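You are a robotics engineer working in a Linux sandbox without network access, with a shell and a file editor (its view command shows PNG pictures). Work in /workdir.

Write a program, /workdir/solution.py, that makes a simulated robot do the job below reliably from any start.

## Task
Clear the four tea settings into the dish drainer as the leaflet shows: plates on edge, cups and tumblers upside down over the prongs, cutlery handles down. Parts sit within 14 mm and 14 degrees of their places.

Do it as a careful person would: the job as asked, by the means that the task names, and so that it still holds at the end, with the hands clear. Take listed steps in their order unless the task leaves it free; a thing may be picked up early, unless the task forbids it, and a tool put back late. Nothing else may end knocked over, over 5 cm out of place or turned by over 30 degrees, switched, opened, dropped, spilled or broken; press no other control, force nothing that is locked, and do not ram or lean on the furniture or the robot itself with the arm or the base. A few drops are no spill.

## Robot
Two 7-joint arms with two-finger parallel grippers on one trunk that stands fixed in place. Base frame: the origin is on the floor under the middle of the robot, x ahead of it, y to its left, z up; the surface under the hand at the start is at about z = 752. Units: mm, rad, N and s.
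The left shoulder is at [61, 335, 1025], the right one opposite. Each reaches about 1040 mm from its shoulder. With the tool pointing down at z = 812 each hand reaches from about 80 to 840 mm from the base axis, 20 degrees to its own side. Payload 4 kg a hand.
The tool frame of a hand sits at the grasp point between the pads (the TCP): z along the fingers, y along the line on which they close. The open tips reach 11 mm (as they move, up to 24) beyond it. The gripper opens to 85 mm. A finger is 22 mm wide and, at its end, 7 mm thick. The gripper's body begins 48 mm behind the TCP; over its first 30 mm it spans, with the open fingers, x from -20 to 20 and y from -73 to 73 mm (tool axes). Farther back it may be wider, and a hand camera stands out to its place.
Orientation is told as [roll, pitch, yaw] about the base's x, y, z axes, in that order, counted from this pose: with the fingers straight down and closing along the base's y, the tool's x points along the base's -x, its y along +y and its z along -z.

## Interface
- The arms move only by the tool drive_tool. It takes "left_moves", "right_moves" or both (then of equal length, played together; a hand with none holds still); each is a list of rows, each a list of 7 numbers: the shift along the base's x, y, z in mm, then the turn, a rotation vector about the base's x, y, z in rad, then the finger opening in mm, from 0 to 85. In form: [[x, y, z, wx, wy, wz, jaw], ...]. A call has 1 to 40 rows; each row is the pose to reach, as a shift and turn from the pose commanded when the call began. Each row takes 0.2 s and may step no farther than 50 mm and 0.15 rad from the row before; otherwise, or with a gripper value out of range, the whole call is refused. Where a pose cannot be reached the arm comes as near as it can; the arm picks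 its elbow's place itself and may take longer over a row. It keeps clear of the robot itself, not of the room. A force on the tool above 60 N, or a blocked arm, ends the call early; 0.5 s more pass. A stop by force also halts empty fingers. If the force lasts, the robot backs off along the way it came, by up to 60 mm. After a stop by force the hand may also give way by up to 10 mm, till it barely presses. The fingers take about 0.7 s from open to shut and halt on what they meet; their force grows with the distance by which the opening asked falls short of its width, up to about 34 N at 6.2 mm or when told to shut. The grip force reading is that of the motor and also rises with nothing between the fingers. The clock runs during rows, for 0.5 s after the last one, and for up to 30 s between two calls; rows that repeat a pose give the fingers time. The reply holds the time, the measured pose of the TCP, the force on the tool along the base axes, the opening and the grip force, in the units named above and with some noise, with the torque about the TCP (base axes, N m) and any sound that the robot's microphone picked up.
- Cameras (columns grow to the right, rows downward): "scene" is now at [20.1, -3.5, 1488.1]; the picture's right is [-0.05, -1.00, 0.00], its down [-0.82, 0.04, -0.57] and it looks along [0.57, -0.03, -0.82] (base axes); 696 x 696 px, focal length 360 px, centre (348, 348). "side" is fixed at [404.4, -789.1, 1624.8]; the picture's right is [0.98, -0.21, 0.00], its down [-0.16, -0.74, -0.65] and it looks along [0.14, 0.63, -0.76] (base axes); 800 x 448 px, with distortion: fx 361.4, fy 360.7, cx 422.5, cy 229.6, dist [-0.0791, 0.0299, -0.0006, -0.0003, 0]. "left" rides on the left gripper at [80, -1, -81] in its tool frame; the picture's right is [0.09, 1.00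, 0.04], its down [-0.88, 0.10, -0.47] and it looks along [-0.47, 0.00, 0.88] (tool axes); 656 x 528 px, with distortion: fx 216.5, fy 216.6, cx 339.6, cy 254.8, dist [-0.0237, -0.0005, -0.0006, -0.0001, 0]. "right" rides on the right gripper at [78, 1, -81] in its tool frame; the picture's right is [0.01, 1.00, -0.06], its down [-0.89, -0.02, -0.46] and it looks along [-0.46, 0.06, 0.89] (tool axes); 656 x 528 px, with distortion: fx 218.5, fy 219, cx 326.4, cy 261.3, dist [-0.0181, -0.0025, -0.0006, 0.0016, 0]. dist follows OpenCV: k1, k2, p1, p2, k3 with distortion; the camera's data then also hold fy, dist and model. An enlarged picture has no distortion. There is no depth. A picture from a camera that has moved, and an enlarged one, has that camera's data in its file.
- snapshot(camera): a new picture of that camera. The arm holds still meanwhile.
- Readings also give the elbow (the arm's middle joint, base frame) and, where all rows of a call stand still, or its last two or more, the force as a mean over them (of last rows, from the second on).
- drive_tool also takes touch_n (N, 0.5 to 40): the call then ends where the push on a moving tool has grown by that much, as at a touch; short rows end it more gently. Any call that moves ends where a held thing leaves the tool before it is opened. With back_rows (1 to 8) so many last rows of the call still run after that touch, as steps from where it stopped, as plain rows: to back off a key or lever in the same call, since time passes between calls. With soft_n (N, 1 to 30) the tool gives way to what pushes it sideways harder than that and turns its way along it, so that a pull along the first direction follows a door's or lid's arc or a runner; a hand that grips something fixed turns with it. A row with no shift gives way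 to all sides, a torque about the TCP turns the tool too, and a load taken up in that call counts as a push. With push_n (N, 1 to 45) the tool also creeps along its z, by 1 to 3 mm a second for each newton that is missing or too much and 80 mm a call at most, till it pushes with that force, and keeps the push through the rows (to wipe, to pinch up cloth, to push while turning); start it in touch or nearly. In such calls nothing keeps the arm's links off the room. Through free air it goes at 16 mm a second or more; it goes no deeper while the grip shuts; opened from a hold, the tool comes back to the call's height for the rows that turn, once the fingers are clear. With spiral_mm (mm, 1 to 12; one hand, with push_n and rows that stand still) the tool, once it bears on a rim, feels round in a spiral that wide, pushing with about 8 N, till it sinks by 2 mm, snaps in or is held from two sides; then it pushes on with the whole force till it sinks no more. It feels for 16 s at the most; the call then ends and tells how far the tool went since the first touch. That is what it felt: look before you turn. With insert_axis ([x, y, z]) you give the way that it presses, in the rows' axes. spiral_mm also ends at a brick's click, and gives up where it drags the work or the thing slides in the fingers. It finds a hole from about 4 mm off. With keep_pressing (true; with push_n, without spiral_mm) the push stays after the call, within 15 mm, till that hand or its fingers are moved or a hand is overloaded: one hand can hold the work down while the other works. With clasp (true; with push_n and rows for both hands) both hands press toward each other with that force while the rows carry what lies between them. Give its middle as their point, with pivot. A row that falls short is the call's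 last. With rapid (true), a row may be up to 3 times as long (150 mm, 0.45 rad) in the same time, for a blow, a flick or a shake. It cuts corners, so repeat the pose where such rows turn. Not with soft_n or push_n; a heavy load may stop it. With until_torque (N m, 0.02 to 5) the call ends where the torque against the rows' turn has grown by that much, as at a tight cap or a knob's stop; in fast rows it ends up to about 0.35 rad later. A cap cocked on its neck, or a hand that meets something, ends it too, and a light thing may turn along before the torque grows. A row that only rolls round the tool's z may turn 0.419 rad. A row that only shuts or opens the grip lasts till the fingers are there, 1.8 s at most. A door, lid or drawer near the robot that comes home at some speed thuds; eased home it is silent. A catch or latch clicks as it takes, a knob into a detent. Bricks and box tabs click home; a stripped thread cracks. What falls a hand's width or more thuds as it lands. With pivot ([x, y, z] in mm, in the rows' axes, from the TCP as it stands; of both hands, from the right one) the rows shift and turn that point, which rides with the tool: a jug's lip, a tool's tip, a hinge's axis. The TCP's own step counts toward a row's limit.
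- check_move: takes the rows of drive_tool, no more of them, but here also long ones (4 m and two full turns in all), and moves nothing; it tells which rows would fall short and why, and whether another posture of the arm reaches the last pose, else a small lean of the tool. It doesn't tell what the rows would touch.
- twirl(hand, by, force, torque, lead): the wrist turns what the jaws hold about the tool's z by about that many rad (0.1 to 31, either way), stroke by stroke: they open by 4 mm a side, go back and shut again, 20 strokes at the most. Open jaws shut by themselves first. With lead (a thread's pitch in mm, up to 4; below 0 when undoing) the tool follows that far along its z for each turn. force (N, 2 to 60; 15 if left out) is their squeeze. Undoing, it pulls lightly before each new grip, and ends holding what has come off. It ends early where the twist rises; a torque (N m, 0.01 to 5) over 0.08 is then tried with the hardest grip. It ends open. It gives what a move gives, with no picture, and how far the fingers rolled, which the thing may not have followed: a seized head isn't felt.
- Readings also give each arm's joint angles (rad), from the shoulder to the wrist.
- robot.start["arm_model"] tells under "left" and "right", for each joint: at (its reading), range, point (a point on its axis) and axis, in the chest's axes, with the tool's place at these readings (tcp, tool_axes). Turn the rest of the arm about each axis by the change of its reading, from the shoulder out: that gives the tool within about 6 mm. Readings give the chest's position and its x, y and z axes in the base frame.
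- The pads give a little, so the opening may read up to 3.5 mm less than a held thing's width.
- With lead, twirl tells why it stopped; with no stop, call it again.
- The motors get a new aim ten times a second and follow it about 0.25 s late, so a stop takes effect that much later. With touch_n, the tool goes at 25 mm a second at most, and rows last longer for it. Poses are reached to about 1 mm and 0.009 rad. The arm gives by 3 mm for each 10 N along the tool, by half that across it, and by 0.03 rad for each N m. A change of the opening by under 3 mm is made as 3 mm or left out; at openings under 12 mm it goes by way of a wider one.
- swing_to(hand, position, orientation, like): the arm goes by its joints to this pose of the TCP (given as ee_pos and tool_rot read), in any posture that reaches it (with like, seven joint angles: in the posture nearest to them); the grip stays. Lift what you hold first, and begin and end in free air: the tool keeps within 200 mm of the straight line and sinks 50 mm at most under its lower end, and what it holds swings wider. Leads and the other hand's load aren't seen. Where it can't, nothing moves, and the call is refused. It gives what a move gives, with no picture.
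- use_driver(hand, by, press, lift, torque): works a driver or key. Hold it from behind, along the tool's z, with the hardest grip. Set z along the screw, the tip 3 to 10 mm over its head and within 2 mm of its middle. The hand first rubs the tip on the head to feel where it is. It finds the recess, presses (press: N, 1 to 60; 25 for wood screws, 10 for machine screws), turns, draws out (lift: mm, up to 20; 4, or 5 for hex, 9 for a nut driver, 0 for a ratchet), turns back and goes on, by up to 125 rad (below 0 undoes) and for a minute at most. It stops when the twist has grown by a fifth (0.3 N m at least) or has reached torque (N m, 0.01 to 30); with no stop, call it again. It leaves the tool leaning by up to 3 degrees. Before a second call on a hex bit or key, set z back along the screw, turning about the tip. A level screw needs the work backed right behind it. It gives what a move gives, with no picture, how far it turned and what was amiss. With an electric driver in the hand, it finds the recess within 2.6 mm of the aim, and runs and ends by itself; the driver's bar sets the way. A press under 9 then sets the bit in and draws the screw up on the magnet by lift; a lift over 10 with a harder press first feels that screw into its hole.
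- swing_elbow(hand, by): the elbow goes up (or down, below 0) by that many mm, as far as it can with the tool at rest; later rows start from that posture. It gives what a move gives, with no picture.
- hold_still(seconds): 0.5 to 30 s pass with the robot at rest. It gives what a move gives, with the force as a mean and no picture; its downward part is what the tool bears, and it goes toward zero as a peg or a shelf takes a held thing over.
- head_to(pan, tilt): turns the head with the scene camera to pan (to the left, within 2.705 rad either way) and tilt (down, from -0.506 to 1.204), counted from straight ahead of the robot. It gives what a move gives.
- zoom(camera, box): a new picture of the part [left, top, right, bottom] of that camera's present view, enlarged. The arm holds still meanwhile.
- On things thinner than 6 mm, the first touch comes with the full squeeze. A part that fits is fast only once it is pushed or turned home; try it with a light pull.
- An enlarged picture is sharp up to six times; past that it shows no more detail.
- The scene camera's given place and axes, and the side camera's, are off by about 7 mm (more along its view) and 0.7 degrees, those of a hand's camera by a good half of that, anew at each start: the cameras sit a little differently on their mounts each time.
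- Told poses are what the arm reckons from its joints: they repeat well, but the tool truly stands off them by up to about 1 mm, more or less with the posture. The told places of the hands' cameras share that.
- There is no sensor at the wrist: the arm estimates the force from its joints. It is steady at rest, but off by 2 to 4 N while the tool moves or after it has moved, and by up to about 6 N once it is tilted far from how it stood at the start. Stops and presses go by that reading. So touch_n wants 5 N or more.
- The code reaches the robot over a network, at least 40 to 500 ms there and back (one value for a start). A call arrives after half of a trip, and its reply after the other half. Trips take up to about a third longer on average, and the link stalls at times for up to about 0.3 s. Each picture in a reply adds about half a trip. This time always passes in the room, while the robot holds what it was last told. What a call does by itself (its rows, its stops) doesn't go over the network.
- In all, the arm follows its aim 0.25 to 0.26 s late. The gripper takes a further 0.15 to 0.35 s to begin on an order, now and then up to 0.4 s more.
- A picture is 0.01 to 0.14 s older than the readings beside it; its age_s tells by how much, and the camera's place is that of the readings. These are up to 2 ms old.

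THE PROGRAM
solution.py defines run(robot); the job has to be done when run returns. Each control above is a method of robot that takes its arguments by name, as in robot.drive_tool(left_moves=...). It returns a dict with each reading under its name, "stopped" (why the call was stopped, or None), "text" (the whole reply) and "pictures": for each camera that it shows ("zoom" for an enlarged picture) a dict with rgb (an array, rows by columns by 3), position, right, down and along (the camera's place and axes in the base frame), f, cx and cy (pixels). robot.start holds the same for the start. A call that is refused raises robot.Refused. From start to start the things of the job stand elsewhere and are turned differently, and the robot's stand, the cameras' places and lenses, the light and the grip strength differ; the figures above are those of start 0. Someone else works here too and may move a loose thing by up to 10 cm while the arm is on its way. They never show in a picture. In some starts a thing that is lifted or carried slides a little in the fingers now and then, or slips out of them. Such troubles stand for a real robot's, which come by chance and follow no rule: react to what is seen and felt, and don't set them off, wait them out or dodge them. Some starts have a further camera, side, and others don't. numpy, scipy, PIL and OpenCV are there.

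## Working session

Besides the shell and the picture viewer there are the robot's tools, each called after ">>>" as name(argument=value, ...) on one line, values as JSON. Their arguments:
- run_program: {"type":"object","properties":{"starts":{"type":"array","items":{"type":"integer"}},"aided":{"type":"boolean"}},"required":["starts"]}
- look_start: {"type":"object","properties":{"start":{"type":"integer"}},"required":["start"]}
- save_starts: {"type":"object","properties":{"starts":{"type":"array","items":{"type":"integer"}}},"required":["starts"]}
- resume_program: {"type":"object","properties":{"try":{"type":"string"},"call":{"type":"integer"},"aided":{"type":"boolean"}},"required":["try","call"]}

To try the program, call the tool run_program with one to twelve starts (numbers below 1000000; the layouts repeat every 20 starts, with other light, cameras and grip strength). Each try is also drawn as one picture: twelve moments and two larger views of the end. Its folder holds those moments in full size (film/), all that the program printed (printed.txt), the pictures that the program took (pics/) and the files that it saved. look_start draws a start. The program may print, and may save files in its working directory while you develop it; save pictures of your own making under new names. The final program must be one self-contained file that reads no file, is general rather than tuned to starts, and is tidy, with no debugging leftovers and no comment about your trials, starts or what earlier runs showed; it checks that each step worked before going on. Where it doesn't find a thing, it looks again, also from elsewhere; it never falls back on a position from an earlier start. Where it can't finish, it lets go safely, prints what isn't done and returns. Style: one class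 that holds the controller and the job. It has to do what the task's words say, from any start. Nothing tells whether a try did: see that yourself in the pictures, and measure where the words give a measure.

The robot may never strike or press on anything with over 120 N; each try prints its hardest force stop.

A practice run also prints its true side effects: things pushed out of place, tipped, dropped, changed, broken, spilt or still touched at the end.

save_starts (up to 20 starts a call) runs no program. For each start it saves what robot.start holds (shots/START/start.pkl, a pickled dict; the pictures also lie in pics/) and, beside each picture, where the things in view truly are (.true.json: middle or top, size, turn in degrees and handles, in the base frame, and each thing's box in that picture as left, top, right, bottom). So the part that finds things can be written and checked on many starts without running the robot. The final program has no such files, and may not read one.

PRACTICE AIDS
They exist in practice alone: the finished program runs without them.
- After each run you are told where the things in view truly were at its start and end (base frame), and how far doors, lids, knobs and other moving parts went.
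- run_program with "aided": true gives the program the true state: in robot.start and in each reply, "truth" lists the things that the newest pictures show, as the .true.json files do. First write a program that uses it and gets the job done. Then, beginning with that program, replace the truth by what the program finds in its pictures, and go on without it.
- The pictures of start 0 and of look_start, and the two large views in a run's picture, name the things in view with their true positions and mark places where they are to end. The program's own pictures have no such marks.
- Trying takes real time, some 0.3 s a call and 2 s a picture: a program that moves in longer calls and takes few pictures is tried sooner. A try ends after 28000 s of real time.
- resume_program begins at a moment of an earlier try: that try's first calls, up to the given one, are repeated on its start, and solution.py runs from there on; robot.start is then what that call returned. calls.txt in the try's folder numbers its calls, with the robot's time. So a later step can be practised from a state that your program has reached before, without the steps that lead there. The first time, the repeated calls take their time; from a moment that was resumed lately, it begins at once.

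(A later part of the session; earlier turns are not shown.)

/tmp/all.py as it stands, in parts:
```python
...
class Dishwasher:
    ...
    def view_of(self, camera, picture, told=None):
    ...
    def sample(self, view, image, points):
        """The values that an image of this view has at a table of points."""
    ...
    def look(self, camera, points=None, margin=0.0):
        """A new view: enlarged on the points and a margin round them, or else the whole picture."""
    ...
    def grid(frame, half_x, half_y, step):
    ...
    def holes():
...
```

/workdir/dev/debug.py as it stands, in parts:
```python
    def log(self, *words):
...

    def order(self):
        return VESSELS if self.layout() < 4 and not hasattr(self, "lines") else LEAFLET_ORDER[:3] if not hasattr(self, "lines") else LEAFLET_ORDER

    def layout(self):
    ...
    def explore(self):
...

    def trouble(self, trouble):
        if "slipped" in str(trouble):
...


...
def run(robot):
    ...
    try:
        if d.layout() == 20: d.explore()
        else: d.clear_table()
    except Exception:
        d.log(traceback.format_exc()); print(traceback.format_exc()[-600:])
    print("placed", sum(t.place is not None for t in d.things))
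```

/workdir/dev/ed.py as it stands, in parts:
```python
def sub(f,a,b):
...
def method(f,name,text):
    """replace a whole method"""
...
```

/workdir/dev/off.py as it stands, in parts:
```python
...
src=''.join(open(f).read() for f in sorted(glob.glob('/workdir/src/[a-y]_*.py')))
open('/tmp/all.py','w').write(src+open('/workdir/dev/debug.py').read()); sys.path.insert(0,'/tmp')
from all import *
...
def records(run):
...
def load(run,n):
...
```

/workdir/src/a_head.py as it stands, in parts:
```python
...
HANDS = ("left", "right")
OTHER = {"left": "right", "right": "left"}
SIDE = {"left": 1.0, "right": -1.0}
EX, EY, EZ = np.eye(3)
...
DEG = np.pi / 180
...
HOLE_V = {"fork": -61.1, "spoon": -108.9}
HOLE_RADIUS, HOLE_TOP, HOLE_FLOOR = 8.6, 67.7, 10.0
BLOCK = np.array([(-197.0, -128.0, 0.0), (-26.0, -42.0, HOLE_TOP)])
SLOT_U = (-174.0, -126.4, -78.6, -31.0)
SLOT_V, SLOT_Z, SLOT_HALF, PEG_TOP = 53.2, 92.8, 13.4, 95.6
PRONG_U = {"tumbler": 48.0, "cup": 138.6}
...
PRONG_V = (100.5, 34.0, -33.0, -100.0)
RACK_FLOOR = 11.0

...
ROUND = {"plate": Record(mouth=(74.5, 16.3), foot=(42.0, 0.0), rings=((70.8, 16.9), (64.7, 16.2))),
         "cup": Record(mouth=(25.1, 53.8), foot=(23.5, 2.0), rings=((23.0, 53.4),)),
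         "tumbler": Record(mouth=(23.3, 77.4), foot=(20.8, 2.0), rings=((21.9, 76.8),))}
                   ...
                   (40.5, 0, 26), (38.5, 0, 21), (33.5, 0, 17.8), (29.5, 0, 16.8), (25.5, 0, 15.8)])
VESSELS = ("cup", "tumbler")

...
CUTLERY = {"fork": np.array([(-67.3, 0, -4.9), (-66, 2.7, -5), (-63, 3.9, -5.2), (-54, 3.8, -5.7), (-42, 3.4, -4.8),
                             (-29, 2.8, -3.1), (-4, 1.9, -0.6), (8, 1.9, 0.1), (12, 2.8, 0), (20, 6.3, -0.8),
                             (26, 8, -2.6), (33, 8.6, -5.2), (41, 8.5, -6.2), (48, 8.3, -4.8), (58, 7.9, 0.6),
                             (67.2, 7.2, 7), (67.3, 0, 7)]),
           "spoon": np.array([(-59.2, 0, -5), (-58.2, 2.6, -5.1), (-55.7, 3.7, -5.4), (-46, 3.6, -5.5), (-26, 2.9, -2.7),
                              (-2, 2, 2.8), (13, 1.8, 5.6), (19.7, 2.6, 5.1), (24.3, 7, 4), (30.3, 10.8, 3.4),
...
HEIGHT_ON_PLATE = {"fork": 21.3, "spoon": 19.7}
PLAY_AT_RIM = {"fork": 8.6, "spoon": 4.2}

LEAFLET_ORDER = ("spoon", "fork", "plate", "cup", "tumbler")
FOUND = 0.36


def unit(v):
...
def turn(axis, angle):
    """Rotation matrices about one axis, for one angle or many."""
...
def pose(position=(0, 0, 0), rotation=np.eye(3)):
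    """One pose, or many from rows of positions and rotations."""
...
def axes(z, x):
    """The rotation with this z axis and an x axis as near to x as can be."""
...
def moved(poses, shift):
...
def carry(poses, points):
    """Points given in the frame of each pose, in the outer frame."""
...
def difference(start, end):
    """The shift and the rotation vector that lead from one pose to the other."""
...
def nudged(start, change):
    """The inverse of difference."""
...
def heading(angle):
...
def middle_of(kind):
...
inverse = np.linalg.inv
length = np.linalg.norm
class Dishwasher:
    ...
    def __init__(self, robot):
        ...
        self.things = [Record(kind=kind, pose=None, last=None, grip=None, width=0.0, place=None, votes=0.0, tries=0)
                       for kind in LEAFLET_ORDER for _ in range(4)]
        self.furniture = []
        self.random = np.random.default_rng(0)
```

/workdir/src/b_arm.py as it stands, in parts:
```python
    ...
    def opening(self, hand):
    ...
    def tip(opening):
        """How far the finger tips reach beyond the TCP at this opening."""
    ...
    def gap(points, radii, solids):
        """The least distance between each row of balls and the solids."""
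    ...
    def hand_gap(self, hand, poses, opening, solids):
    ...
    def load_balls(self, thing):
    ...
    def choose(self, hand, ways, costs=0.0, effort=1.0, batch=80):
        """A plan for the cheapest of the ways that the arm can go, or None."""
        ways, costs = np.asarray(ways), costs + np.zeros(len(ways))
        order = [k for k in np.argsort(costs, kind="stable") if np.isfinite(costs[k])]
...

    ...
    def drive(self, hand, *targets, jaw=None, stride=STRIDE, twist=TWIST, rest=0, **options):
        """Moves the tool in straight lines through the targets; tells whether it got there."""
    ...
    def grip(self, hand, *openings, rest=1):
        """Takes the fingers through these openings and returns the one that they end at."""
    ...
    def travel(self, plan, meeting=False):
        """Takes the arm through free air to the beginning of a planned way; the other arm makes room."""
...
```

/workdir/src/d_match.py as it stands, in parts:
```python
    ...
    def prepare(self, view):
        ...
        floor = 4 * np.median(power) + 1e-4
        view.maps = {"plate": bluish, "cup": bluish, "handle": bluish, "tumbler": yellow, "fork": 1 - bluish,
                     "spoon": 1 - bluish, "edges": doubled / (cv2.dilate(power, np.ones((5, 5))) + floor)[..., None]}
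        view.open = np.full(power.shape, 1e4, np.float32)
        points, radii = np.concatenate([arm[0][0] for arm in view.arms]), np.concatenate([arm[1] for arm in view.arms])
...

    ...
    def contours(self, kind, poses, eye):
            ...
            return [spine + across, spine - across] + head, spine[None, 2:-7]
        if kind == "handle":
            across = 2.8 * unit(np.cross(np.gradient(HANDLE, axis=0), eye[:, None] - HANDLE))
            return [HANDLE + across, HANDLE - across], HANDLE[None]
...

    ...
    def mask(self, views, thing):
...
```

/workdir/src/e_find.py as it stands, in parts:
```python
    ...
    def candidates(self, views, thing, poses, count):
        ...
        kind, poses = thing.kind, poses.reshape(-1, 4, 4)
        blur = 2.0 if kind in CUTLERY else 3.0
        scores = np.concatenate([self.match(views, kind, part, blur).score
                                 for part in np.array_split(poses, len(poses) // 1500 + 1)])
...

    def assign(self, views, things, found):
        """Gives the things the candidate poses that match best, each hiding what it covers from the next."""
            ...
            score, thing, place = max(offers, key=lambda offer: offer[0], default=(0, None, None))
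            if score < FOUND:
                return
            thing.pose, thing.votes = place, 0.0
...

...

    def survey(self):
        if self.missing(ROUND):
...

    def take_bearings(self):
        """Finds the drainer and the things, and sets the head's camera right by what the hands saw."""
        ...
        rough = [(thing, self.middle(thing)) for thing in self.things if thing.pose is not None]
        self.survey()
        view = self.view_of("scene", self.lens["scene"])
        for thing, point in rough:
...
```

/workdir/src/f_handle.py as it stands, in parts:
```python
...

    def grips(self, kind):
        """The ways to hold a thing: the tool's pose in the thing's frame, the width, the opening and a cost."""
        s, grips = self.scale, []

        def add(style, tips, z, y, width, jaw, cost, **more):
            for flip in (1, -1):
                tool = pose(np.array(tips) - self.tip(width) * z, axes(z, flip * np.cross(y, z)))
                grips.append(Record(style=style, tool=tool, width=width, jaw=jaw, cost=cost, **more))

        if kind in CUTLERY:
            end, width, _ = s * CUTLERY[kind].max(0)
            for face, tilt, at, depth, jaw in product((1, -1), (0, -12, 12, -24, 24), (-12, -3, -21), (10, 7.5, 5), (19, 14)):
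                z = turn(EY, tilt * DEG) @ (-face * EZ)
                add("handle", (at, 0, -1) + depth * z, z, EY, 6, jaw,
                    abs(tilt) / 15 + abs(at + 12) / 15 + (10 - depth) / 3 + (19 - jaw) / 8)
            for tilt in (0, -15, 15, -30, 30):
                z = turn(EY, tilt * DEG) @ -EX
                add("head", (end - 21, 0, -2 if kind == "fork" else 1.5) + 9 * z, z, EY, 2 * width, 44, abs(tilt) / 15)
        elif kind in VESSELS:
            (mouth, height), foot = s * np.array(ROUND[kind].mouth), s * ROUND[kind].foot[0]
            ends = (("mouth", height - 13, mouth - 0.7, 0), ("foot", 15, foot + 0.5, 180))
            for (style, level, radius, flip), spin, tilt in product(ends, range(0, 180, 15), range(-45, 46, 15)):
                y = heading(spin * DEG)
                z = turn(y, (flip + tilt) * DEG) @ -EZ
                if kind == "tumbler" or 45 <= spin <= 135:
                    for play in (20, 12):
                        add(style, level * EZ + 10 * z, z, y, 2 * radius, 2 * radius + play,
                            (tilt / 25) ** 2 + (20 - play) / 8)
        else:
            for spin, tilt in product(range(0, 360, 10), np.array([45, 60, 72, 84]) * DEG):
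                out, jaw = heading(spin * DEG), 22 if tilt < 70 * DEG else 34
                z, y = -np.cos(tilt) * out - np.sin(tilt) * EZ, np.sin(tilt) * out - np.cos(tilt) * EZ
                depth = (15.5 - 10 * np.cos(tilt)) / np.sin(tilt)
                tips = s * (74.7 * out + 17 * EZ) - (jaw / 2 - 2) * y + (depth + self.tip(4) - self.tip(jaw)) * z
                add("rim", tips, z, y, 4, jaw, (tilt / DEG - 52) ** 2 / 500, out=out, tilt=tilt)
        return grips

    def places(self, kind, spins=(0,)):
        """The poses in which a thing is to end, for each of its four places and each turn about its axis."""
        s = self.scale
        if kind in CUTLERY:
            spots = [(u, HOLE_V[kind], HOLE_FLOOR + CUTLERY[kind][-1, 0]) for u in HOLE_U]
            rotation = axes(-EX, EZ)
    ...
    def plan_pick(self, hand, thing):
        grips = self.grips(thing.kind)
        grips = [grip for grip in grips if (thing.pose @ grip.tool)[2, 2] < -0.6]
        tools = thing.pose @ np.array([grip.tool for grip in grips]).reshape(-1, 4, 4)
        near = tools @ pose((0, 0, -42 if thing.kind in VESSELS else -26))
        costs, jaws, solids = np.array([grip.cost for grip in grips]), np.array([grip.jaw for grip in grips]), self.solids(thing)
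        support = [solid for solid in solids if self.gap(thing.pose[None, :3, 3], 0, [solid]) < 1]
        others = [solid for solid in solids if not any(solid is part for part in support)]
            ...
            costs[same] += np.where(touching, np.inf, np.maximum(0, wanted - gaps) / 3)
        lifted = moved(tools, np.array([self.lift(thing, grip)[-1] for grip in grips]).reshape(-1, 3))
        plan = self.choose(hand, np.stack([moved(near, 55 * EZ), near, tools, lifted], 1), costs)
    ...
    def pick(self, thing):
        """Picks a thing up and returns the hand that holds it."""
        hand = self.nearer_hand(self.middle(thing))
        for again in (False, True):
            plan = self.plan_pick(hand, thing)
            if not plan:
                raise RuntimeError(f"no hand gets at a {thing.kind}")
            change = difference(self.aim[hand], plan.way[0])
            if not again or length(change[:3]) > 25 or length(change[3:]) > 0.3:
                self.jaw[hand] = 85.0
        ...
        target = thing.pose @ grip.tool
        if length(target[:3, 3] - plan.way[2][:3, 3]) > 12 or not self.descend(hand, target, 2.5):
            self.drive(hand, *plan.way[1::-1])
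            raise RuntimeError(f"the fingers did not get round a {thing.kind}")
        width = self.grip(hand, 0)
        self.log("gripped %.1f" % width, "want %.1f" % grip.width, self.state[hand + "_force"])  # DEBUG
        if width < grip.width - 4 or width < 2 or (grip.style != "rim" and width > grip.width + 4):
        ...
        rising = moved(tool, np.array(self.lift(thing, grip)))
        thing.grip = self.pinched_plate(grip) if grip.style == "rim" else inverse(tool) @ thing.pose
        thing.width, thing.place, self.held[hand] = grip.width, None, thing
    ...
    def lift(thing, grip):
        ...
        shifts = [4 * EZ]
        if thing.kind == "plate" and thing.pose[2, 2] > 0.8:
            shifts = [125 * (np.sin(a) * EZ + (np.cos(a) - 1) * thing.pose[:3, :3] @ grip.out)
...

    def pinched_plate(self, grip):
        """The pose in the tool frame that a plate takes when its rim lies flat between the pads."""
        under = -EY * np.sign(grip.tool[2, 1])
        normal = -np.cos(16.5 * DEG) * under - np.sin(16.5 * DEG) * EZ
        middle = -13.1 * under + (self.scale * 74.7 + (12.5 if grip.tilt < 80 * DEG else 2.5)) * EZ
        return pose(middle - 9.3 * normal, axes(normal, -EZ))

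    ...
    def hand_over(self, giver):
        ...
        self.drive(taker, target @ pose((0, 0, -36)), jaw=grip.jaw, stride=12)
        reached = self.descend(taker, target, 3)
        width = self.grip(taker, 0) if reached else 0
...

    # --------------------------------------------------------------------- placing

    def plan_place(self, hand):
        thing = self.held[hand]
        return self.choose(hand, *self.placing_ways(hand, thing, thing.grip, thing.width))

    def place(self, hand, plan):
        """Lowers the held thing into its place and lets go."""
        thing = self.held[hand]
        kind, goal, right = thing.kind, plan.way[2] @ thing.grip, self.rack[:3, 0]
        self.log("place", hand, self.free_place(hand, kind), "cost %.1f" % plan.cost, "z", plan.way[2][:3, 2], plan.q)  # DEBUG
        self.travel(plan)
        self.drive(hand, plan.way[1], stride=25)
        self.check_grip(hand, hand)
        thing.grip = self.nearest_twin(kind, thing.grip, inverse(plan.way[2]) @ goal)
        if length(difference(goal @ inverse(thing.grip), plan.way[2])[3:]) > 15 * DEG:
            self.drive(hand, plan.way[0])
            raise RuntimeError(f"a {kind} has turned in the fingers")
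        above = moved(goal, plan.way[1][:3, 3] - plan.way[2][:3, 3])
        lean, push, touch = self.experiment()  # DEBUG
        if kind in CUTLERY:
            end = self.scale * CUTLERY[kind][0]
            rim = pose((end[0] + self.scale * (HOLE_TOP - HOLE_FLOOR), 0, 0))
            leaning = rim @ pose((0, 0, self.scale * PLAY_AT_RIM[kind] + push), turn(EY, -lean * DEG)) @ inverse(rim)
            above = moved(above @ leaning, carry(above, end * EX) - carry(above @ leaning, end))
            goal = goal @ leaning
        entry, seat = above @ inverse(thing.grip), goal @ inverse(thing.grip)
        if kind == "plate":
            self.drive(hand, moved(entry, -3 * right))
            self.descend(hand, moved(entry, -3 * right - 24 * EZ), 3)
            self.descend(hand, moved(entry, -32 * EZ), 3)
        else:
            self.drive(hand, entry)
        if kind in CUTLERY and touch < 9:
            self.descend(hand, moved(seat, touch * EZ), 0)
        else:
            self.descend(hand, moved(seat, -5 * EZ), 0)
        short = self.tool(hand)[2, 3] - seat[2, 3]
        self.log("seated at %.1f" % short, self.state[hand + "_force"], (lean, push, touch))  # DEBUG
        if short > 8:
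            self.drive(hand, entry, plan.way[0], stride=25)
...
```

```bash
cd /workdir
python3 - <<'E'
import sys,re; sys.path.insert(0,'dev')
from ed import *
sub('a_head.py','PLAY_AT_RIM = {"fork": 8.6, "spoon": 4.2}\n','HEIGHT_ON_TABLE = 6.5\nOFFSET_IN_HOLE, LEAN_IN_HOLE, PLAY_IN_HOLE = 3.3, 3.5 * DEG, {"fork": 5.0, "spoon": 0.6}\n')
sub('a_head.py','''LEAFLET_ORDER = ("spoon", "fork", "plate", "cup", "tumbler")
FOUND = 0.36
''','''LEAFLET_STEPS = (("spoon", "fork"), ("plate",), ("cup", "tumbler"))
KINDS = sum(LEAFLET_STEPS, ())
SEATED_MM, SEATED_RAD = 12.0, 12.5 * DEG
FOUND, SURE = 0.36, 0.48
TRIES = 8
''')
sub('a_head.py','53.2, 92.8, 13.4, 95.6','53.2, 90.0, 95.6'); sub('a_head.py','SLOT_Z, SLOT_HALF,','SLOT_Z,')
sub('a_head.py','RACK_FLOOR = 11.0','RACK_FLOOR = 10.0')
sub('a_head.py','for kind in LEAFLET_ORDER for','for kind in KINDS for')
sub('a_head.py','        self.furniture = []\n','        self.furniture = []\n        self.variety = 0.0\n')
sub('b_arm.py','costs + np.zeros(len(ways))','costs + self.variety * self.random.random(len(ways))')
sub('d_match.py','''        if kind == "handle":
''','''        if kind == "drainer":
            lines = [hole + HOLE_RADIUS * heading(np.arange(13) * 30 * DEG) for hole in self.holes()]
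            for (left, near, _), (right, far, z) in (BLOCK, TRAY):
                corners = np.array([(left, near, z), (right, near, z), (right, far, z), (left, far, z)])
                lines += list(np.linspace(corners, np.roll(corners, 1, 0), 16, axis=1))
            return [line[None] for line in lines], self.holes()[None] + 14 * EX
        if kind == "handle":
''')
sub('a_head.py','BLOCK = ','TRAY = np.array([(-210.0, -143.0, 0.0), (210.0, 143.0, 3.0)])\nBLOCK = ')
sub('d_match.py','''        view.maps = {"plate": bluish, "cup": bluish, "handle": bluish, "tumbler": yellow, "fork": 1 - bluish,
                     "spoon": 1 - bluish, "edges": doubled''','''        view.maps = {"plate": bluish, "cup": bluish, "handle": bluish, "tumbler": yellow, "fork": 1 - bluish,
                     "spoon": 1 - bluish, "drainer": 1 - bluish,
                     "edges": doubled''')
s=open('src/f_handle.py').read(); s=s[:s.index('    # --------------------------------------------------------------------- placing')].replace('LEAFLET_ORDER','KINDS'); open('src/f_handle.py','w').write(s.rstrip('\n')+'\n')
method('f_handle.py','grips','''
    def grips(self, kind):
        """The ways to hold a thing: the tool's pose in the thing's frame, the width, the opening and a cost."""
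        s, grips = self.scale, []

        def add(style, tips, z, y, width, jaw, cost, **more):
            for flip in (1, -1):
                tool = pose(np.array(tips) - self.tip(width) * z, axes(z, flip * np.cross(y, z)))
                grips.append(Record(style=style, tool=tool, width=width, jaw=jaw, cost=cost, **more))

        if kind in CUTLERY:
            end, width, _ = s * CUTLERY[kind].max(0)
            for face, tilt, at, depth, jaw in product((1, -1), (0, -12, 12, -24, 24), (-12, -3, -21),
                                                      (10, 7.5, 5, 2.5, 0), (19, 14)):
                z = turn(EY, tilt * DEG) @ (-face * EZ)
                add("handle" if depth > 6 else "shallow", (at, 0, -1) + depth * z, z, EY, 6, jaw,
                    abs(tilt) / 15 + abs(at + 12) / 15 + (10 - depth) / 3 + (19 - jaw) / 8)
            for tilt in (0, -15, 15, -30, 30):
                z = turn(EY, tilt * DEG) @ -EX
                for jaw in (44, 2 * width + 10):
                    add("head", (end - 21, 0, -2 if kind == "fork" else 2.5) + 9 * z, z, EY, 2 * width, jaw,
                        abs(tilt) / 15 + (44 - jaw) / 10)
        elif kind in VESSELS:
            (mouth, height), foot = s * np.array(ROUND[kind].mouth), s * ROUND[kind].foot[0]
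            ends = (("mouth", height - 13, mouth + 0.3, 0), ("foot", 15, foot + 1.3, 180))
            for (style, level, radius, flip), spin, tilt in product(ends, range(0, 180, 15), range(-45, 46, 15)):
                y = heading(spin * DEG)
                z = turn(y, (flip + tilt) * DEG) @ -EZ
                if kind == "tumbler" or 45 <= spin <= 135:
                    for play, depth in ((20, 10), (12, 10), (12, 3)):
                        add(style, level * EZ + depth * z, z, y, 2 * radius, 2 * radius + play,
                            (tilt / 25) ** 2 + (20 - play) / 8 + (10 - depth) / 2)
        else:
            for spin in np.arange(0, 360, 10) * DEG:
                out = heading(spin)
                y, z = self.brim_axes(out, BRIM_SLOPE)
                add("brim", self.pinch_point(out) + self.tip(4) * z, z, y, 4, 18, 0.0)
                for tilt, jaw in ((45 * DEG, 22), (60 * DEG, 22), (72 * DEG, 34), (84 * DEG, 34)):
                    y, z = self.brim_axes(out, tilt)
                    depth = (15.5 - 10 * np.cos(tilt)) / np.sin(tilt) + self.tip(4) - self.tip(jaw)
                    add("rim", s * (74.7 * out + 17 * EZ) - (jaw / 2 - 2) * y + depth * z, z, y, 4, jaw,
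                        (tilt / DEG - 52) ** 2 / 500, out=out, tilt=tilt)
        return grips

    @staticmethod
    def brim_axes(out, tilt):
        """For fingers that come at a plate's rim at this tilt: the way to the lower one and the way they point."""
        return np.sin(tilt) * out - np.cos(tilt) * EZ, -np.cos(tilt) * out - np.sin(tilt) * EZ

    def pinch_point(self, out, short=0.0):
        """Where the TCP is on a plate whose brim lies flat between the pads."""
        y, z = self.brim_axes(out, BRIM_SLOPE)
        return 9.3 * EZ + 13.1 * y - (self.scale * 74.7 + 13.3 + short) * z
''')
sub('a_head.py','VESSELS = (','BRIM_SLOPE = 16.5 * DEG\nVESSELS = (')
sub('f_handle.py','spots = [(u, HOLE_V[kind], HOLE_FLOOR','spots = [(u - OFFSET_IN_HOLE, HOLE_V[kind], HOLE_FLOOR')
method('f_handle.py','pinched_plate','''
    def pinched_plate(self, grip):
        """The pose in the tool frame that a plate takes when it is lifted by its rim."""
        z = self.brim_axes(grip.out, BRIM_SLOPE)[1]
        return inverse(pose(self.pinch_point(grip.out, -10 * (grip.tilt > 80 * DEG)), axes(z, grip.tool[:3, 0])))
''')
sub('f_handle.py','if thing.kind == "plate" and thing.pose[2, 2] > 0.8:','if grip.style == "rim":')
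sub('f_handle.py','''        grips = [grip for grip in grips if (thing.pose @ grip.tool)[2, 2] < -0.6]
''','''        grips = [grip for grip in grips if (thing.pose @ grip.tool)[2, 2] < -0.6
                 and (grip.style != "rim" or thing.pose[2, 2] > 0.8)]
        if not grips:
            return None
''')
sub('f_handle.py','np.array([grip.tool for grip in grips]).reshape(-1, 4, 4)','np.array([grip.tool for grip in grips])')
sub('f_handle.py','for grip in grips]).reshape(-1, 3))','for grip in grips]))')
sub('f_handle.py','''        hand = self.nearer_hand(self.middle(thing))
        for again in (False, True):
            plan = self.plan_pick(hand, thing)
            if not plan:
                raise RuntimeError(f"no hand gets at a {thing.kind}")
''','''        hand = self.nearer_hand(self.middle(thing))
        for again in (False, True):
            plan = self.plan_pick(hand, thing) or self.plan_pick(OTHER[hand], thing)
            if not plan:
                raise RuntimeError(f"no hand gets at a {thing.kind}")
            hand = plan.hand
''')
sub('f_handle.py','''        width = self.grip(hand, 0)
        self.log("gripped''','''        if grip.style == "shallow":
            self.descend(hand, moved(target, -4 * EZ), 0)
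            self.drive(hand, moved(self.tool(hand), 0.7 * EZ))
        width = self.grip(hand, 0)
        self.log("gripped''')
# searching
s=open('src/e_find.py').read(); a=s.index('    def survey(self):'); b=s.index('    def take_bearings')
s=s[:a]+'''    def resting_poses(self, view, kind, spot):
        """Rough poses of a thing that lies level round a spot, where the view shows its colour."""
        if kind in CUTLERY:
            offsets = np.array(list(product(np.arange(-128, 129, 8), np.arange(-129, 130, 3), [HEIGHT_ON_TABLE])))
            poses = [(np.arange(0, 360, 4), pose(offsets[length(offsets, axis=1) < 135]))]
        else:
            offsets, (radius, height) = self.grid(np.eye(4), 140, 140, 5).reshape(-1, 3), ROUND[kind].mouth
            lying = pose(offsets + self.scale * np.array([-height / 2, 0, radius - 1]), turn(EY, 90 * DEG))
            poses = [(np.zeros(1), pose(offsets))] + [(np.arange(0, 180, 10), lying)] * (kind in VESSELS)
        poses = np.concatenate([(pose(spot, turn(EZ, spins * DEG))[:, None] @ shifts).reshape(-1, 4, 4)
                                for spins, shifts in poses])
        if kind in CUTLERY:
            return poses
        middles = np.array_split(carry(poses, self.scale * middle_of(kind)), 8)
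        colour = cv2.blur(view.maps[kind] * (view.clear > 0), (25, 25))
        return poses[np.concatenate([self.sample(view, colour, part[None])[0] for part in middles]) > 0.2]

    def search_around(self, thing, spot):
        """Looks from two sides for a thing that lies in any way near a spot on the table or in the drainer."""
        kind, hand, spot = thing.kind, self.nearer_hand(spot), np.r_[spot[:2], self.table]
        views = [self.look_from_above(hand, spot + 30 * EZ, 250, 170, row) for row in (-0.5, 0.15)]
        centre = pose(self.scale * middle_of(kind))
        tilts = np.array(list(product(np.arange(-12, 25, 4), *[np.arange(-3, 4) * 0.15] * 2, [0])))
        for level in (0, 30, 65):
            self.mask(views, thing)
            found = []
            for rough in self.candidates(views[:1], thing, self.resting_poses(views[0], kind, spot + level * EZ), 6):
                sight = unit(views[0].pose[:3, 3] - rough[:3, 3])
                tried = nudged(rough @ centre, np.c_[tilts[:, :1] * sight, tilts[:, 1:]])
                for flipped in (tried @ inverse(centre), tried @ pose(rotation=turn(EX, np.pi)) @ inverse(centre)):
                    seeds = flipped[np.argsort(-self.match(views, kind, flipped, 2.0).score)[:4]]
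                    found.append(self.fit(views, kind, seeds, self.freedom(kind, seeds[0], (4, 4, 4), (0.1,) * 3), 2))
            self.assign(views, [thing], {kind: found}, SURE)
            if thing.pose is not None:
                return

    def search(self, thing):
        """Looks for a thing where it should be, then round its last place, then all over the table."""
        last = self.rack[:3, 3] if thing.last is None else thing.last
        if thing.kind in ROUND:
            self.find_crockery()
        for plate in self.things:
            if thing.kind in CUTLERY and thing.pose is None and plate.kind == "plate" and self.is_waiting(plate):
                if thing.last is None or length(self.middle(plate) - last) < 150:
                    self.find_cutlery(plate)
        spots = carry(self.rack, list(product((-520, -320, -110, 110, 320, 520), (-110, 110), [0])))
        for spot in sorted([last, *spots], key=lambda spot: length((spot - last)[:2])):
            if thing.pose is not None:
                return
            try:
                self.search_around(thing, spot)
            except RuntimeError as trouble:
                print("Search:", trouble)
        if thing.pose is None:
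            thing.tries += TRIES // 2
            raise RuntimeError(f"a {thing.kind} is nowhere to be seen")

    @staticmethod
    def is_waiting(thing):
        return thing.pose is not None and thing.place is None

    def check_drainer(self, hand):
        """Looks whether the drainer still stands where it did, and follows it with its load if it does not."""
        drainer = Record(kind="drainer", pose=self.rack)
        corners = carry(self.rack, list(product(*TRAY.T)))
        views = [self.look("scene", corners, 100)]
        self.mask(views, drainer)
        before = self.match(views, "drainer", self.rack[None], 2.0)
        self.log("  drainer %.2f %.2f" % (before.score[0], before.shown[0]))  # DEBUG
        if before.score[0] > SURE:
            return
        views.append(self.look(hand, corners, 100))
        changes = product(*[np.arange(-108, 109, 4)] * 2, [0], [0], [0], np.arange(-24, 25, 2) * DEG)
        found = self.candidates(views, drainer, nudged(self.rack, np.array(list(changes))), 3)
        scores = self.match(views, "drainer", np.array([self.rack] + found)).score
        if scores.max() > max(FOUND, scores[0] + 0.2):
            shift = found[np.argmax(scores) - 1] @ inverse(self.rack)
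            self.rack = shift @ self.rack
            for thing in self.things:
                if thing.place is not None:
                    thing.pose = shift @ thing.pose
            raise RuntimeError("the drainer has been moved")

'''+s[b:]
s=s.replace('''        self.survey()
''','''        for plate in self.things:
            if plate.kind == "plate" and plate.pose is not None:
                self.find_cutlery(plate)
''').replace('def assign(self, views, things, found):','def assign(self, views, things, found, least=FOUND):').replace('if score < FOUND:\n                return','if score < least:\n                return')
s=s.replace('''        blur = 2.0 if kind in CUTLERY else 3.0
''','''        if not len(poses):
            return []
        blur = 2.0 if kind in CUTLERY else 3.0
''')
open('src/e_find.py','w').write(s)
open('src/g_place.py','w').write('''
    # --------------------------------------------------------------------- placing

    def plan_place(self, hand):
        thing = self.held[hand]
        return self.choose(hand, *self.placing_ways(hand, thing, thing.grip, thing.width))

    def way_in(self, kind, goal, height):
        """The poses by which a thing goes from this height down into its place."""
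        above, right = moved(goal, height * EZ), self.rack[:3, 0]
        if kind in VESSELS:
            return np.array([above, moved(goal, -5 * EZ)])
        if kind == "plate":
            return moved(above, np.array([-3 * right, -3 * right - 24 * EZ, -32 * EZ, -(height + 5) * EZ]))
        # Cutlery ends leaning on the hole's rim already, so that it does not topple and roll when let go.
        end = self.scale * CUTLERY[kind][0]
        rim = pose((end[0] + self.scale * (HOLE_TOP - HOLE_FLOOR)) * EX)
        leaning = rim @ pose(self.scale * PLAY_IN_HOLE[kind] * EZ, turn(EY, -LEAN_IN_HOLE)) @ inverse(rim)
        over_hole = carry(above, (end[0], 0, -OFFSET_IN_HOLE)) - carry(above @ leaning, end)
        return np.array([moved(above @ leaning, over_hole), goal @ leaning])

    def place(self, hand, plan):
        """Lowers the held thing into its place, lets go and looks how it sits."""
        thing = self.held[hand]
        kind, goal, planned = thing.kind, plan.way[2] @ thing.grip, thing.grip
        self.log("place", hand, self.free_place(hand, kind), "cost %.1f" % plan.cost, "z", plan.way[2][:3, 2], plan.q)  # DEBUG
        self.travel(plan)
        self.drive(hand, plan.way[1], stride=25)
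        try:
            self.check_grip(hand, hand)
            self.check_drainer(hand)
            thing.grip = self.nearest_twin(kind, thing.grip, planned)
            if length(difference(planned, thing.grip)[3:]) > 15 * DEG:
                raise RuntimeError(f"a {kind} has turned in the fingers")
            way = self.way_in(kind, goal, plan.way[1][2, 3] - plan.way[2][2, 3]) @ inverse(thing.grip)
            self.drive(hand, way[0])
            self.descend(hand, *way[1:])
            self.log("seated at %.1f" % (thing.pose[2, 3] - goal[2, 3]), self.state[hand + "_force"])  # DEBUG
            if thing.pose[2, 3] - goal[2, 3] > 8:
                self.drive(hand, way[0], stride=25)
                raise RuntimeError(f"a {kind} did not go down into its place")
        except RuntimeError:
            self.drive(hand, moved(self.aim[hand], 70 * EZ), stride=25)
            raise
        if kind in ROUND:
            self.drive(hand, moved(self.tool(hand), 1.5 * EZ))
        thing.place = self.free_place(hand, kind)
        self.let_go(hand)
        self.check_seat(hand, thing)

    def let_go(self, hand):
        self.held[hand] = None
        self.grip(hand, self.opening(hand) + 9)
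        self.drive(hand, self.aim[hand] @ pose((0, 0, -35)), stride=18)
        self.drive(hand, moved(self.aim[hand], 45 * EZ))

    def is_seated(self, thing):
        goal = self.places(thing.kind)[thing.place, 0]
        shift = self.middle(thing) - carry(goal, self.scale * middle_of(thing.kind))
        twist = difference(self.nearest_twin(thing.kind, goal, thing.pose), thing.pose)[3:]
        self.log("SEAT", thing.kind, thing.place, shift @ self.rack[:3, :3], twist @ self.rack[:3, :3] / DEG)  # DEBUG
        return length(shift) < SEATED_MM and length(twist) < SEATED_RAD

    def loose_poses(self, thing):
        """Rough poses that a thing may have taken in its place."""
        if thing.kind in CUTLERY:
            tries = product([0], (-6, 0, 6), (-9, -3, 3), np.arange(0, 360, 20) * DEG, *[np.arange(-3, 4) / 10] * 2)
            tries = np.array(list(tries))
            spun = nudged(pose(rotation=turn(EX, tries[:, 3])), tries * [1, 1, 1, 0, 1, 1])
            return self.places(thing.kind)[thing.place, 0] @ spun
        centre = pose(self.scale * middle_of(thing.kind))
        tries = np.array(list(product(*[(-14, -7, 0, 7, 14)] * 2, (-7, 0, 7), *[(-0.12, 0, 0.12)] * 2, [0])))
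        return thing.pose @ centre @ nudged(np.eye(4), tries) @ inverse(centre)

    def check_seat(self, hand, thing):
        """Measures how a thing sits in its place, from more sides if in doubt; one that sits badly is to do again."""
        views = []
        for row in (0.2, -0.3, -0.8):
            views.append(self.look_from_above(hand, self.middle(thing) + 20 * EZ, 240, 100, row))
            views += self.look_at(thing, "scene")
            freedom = self.freedom(thing.kind, thing.pose, (3, 3, 1), (0.04, 0.04, 0.1 * (thing.kind in CUTLERY)))
            seen = self.refit(views, thing, freedom, self.loose_poses(thing))
            if seen and self.is_seated(thing):
                return
        thing.place = None
        if not seen:
            self.forget(thing)
        raise RuntimeError(f"a {thing.kind} does not sit in its place")

    def put_down(self, hand):
        """Sets the held thing down on a free spot of the table beside the drainer, as level as the grip allows."""
        thing, solids = self.held[hand], self.solids()
        spots = self.grid(self.rack @ pose((-SIDE[hand] * 350, 40, 0)), 80, 130, 20).reshape(-1, 1, 3)
        room = self.gap(spots + 15 * EZ, 0, [solid for solid in solids if solid.half[0] < 1000])
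        spot = spots[np.argmax(room), 0]
        rests = [np.eye(3)] + [turn(EX, np.pi)] * (thing.kind != "plate")
        hinge, balls = thing.grip[1, :3], self.load_balls(thing)
        ways, costs = [], []
        for (order, rest), tilt, spin in product(enumerate(rests), range(-60, 61, 10), range(0, 360, 20)):
            tool = pose(rotation=turn(EZ, spin * DEG) @ rest @ turn(hinge, tilt * DEG)) @ inverse(thing.grip)
            points = carry(tool, balls[:, :3])
            tool = moved(tool, spot - np.r_[points.mean(0)[:2], (points[:, 2] - balls[:, 3]).min()])
            ways.append(moved(tool, np.outer((90, 5, -10), EZ)))
            costs.append(abs(tilt) / 4 + 2 * order)
        ways = np.array(ways)
        plan = self.choose(hand, ways, np.where(self.hand_gap(hand, ways[:, 1], thing.width + 9, solids) < 4, np.inf, costs))
        if not plan:
            raise RuntimeError(f"there is no room to put a {thing.kind} down")
        self.travel(plan)
        self.drive(hand, plan.way[1], stride=25)
        self.descend(hand, moved(plan.way[2], -20 * EZ))
        self.drive(hand, moved(self.tool(hand), 1.5 * EZ))
        self.forget(thing)
        self.let_go(hand)

    # --------------------------------------------------------------------- the job

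    def holder(self, thing):
        return next((hand for hand in HANDS if self.held[hand] is thing), None)

    def is_covered(self, plate):
        return any(thing.kind in CUTLERY and self.is_waiting(thing)
                   and length(self.middle(thing) - self.middle(plate)) < 80 for thing in self.things)

    def stow(self, thing):
        """Takes a thing to its place, by way of the other hand if need be."""
        if thing.kind == "plate" and self.is_covered(thing):
            raise RuntimeError("cutlery still lies on a plate")
        hand = self.holder(thing) or self.pick(thing)
        plan = self.plan_place(hand)
        if not plan:
            hand = self.hand_over(hand)
            plan = self.plan_place(hand)
        if not plan:
            raise RuntimeError(f"the place for a {thing.kind} is out of reach")
        self.place(hand, plan)

    def attempt(self, action, *arguments):
        """Does an action and tells whether it worked."""
        try:
            action(*arguments)
        except (RuntimeError, self.robot.Refused) as trouble:
            print("Trouble:", trouble)
            self.log("TROUBLE", trouble); self.trouble(trouble)  # DEBUG
            return False
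        return True

    def next_thing(self, kinds):
        """What to see to next: a held thing, a lost one, one that lies in the drainer, then the others in turn."""
        def rank(thing):
            if self.holder(thing) or thing.pose is None:
                return (-2 if self.holder(thing) else -1,)
            outside = (np.abs(carry(inverse(self.rack), self.middle(thing)))[:2] > TRAY[1, :2]).any()
            return outside, thing.tries // 2, KINDS.index(thing.kind), thing.pose[1, 3] < 0, thing.pose[0, 3]

        return min((thing for thing in self.things if thing.place is None and thing.tries < TRIES
                    and (thing.kind in kinds or thing.pose is None)), key=rank, default=None)

    def stow_all(self, kinds):
        """Stows all things of these kinds; one that keeps failing is put down and taken afresh."""
        while thing := self.next_thing(kinds):
            self.log("=====", thing.kind, thing.tries)  # DEBUG
            self.variety = min(thing.tries / 2, 2.5)
            if not self.attempt(self.search if thing.pose is None else self.stow, thing):
                thing.tries += 1
                if self.holder(thing) and thing.tries % 4 == 0:
                    self.attempt(self.put_down, self.holder(thing))

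    def inspect(self, kinds):
        """Looks again at the stowed things of these kinds; tells whether all still sit in their places."""
        hand = "right" if kinds[-1] in VESSELS else "left"
        stowed = sorted((thing for thing in self.things if thing.kind in kinds and thing.place is not None),
                        key=lambda thing: (thing.kind, thing.place))
        self.log("===== inspect")  # DEBUG
        self.attempt(self.park, OTHER[hand])
        return all([self.attempt(self.check_seat, hand, thing) for thing in stowed])

    def clear_table(self):
        if any(self.attempt(self.take_bearings) for _ in range(3)):
            for step in LEAFLET_STEPS:
                self.stow_all(step)
                if not self.inspect(step):
                    self.stow_all(step)
        self.finish()

    def finish(self):
        """Empties the hands, takes them clear and tells what is not done."""
        for hand in HANDS:
            for _ in range(3):
                if self.held[hand]:
                    self.attempt(self.put_down, hand)
            self.attempt(self.park, hand)
        undone = [thing.kind for thing in self.things if thing.place is None]
        print("Not in the drainer: " + ", ".join(undone) if undone else "All four settings are in the drainer.")
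''')
method('f_handle.py','descend','''
    def descend(self, hand, *targets):
        """Goes gently through poses; tells whether the tool got to the last one before it touched anything."""
        self.drive(hand, *targets, stride=5, touch_n=8)
        return length(self.tool(hand)[:3, 3] - targets[-1][:3, 3]) < 2.8
''')
sub('f_handle.py','self.descend(hand, target, 2.5)','self.descend(hand, target)'); sub('f_handle.py','-4 * EZ), 0)','-4 * EZ))'); sub('f_handle.py','self.descend(taker, target, 3)','self.descend(taker, target)')
s=open('dev/debug.py').read()
a=s.index('    def order('); b=s.index('    def trouble(')
s=s[:a]+s[b:]
s=s.replace('''        if d.layout() == 20: d.explore()
        else: d.clear_table()
''','''        d.clear_table()
''').replace('''    print("placed", sum(t.place is not None for t in d.things))
''','')
s=re.sub(r'STARTS = .*\n','',s)
open('dev/debug.py','w').write(s)
s=open('dev/mock.py').read().replace('LEAFLET_ORDER','KINDS'); open('dev/mock.py','w').write(s)
E
sh build.sh; cd dev; export OMP_NUM_THREADS=1 OPENBLAS_NUM_THREADS=1; python3 -W ignore mock.py 0 4; cat > t13.py <<'E'
from off import *
for s in range(10):
    d,_=load(f'018_start{s}',24); _,v=load(f'018_start{s}',1) if 0 else (0,0)
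    R,F=records(f'018_start{s}'); v=d.view_of('scene',dict(R[0]['picture'],rgb=cv2.imread(F[0])[...,::-1])); v.arms=[(np.zeros((1,1,3)),np.ones(1))]; d.prepare(v)
    P=d.fit([v],'drainer',d.rack,d.freedom('drainer',d.rack,(4,4,0),(0,0,.07)))
    print(d.match([v],'drainer',moved(d.rack,np.array([(0,0,0),(0,5,0),(8,0,0),(44,0,0),(0,44,0)])),2).score,(difference(d.rack,P)/[1,1,1,1,1,DEG])[[0,1,5]])
E
python3 -W ignore t13.py
```

```text
0 [556. -52.] placed 19/19 clock 938 swing 56 calls 447 cpu 35 
1 [505.   3.] placed 20/20 clock 997 swing 62 calls 482 cpu 39 
2 [546. -58.] placed 19/19 clock 939 swing 71 calls 448 cpu 36 
3 [600. -10.] placed 20/20 clock 982 swing 32 calls 474 cpu 40 
[ 0.51  0.37  0.27  0.05 -0.  ] [0.42 0.06 0.14]
[ 0.51  0.35  0.23 -0.02 -0.01] [0.79 0.67 0.34]
[ 0.56  0.38  0.21 -0.    0.05] [-0.04 -0.15  0.04]
[0.51 0.38 0.29 0.02 0.14] [0.43 0.36 0.18]
[ 0.62  0.4   0.3  -0.04  0.12] [0.79 0.98 0.39]
[0.64 0.5  0.28 0.1  0.38] [0.67 0.63 0.36]
[0.62 0.37 0.28 0.09 0.33] [0.92 0.83 0.35]
[0.59 0.41 0.29 0.14 0.33] [0.73 1.4  0.37]
[0.54 0.41 0.33 0.09 0.23] [0.22 0.23 0.07]
[0.53 0.34 0.32 0.08 0.36] [ 0.21 -0.76 -0.15]
```

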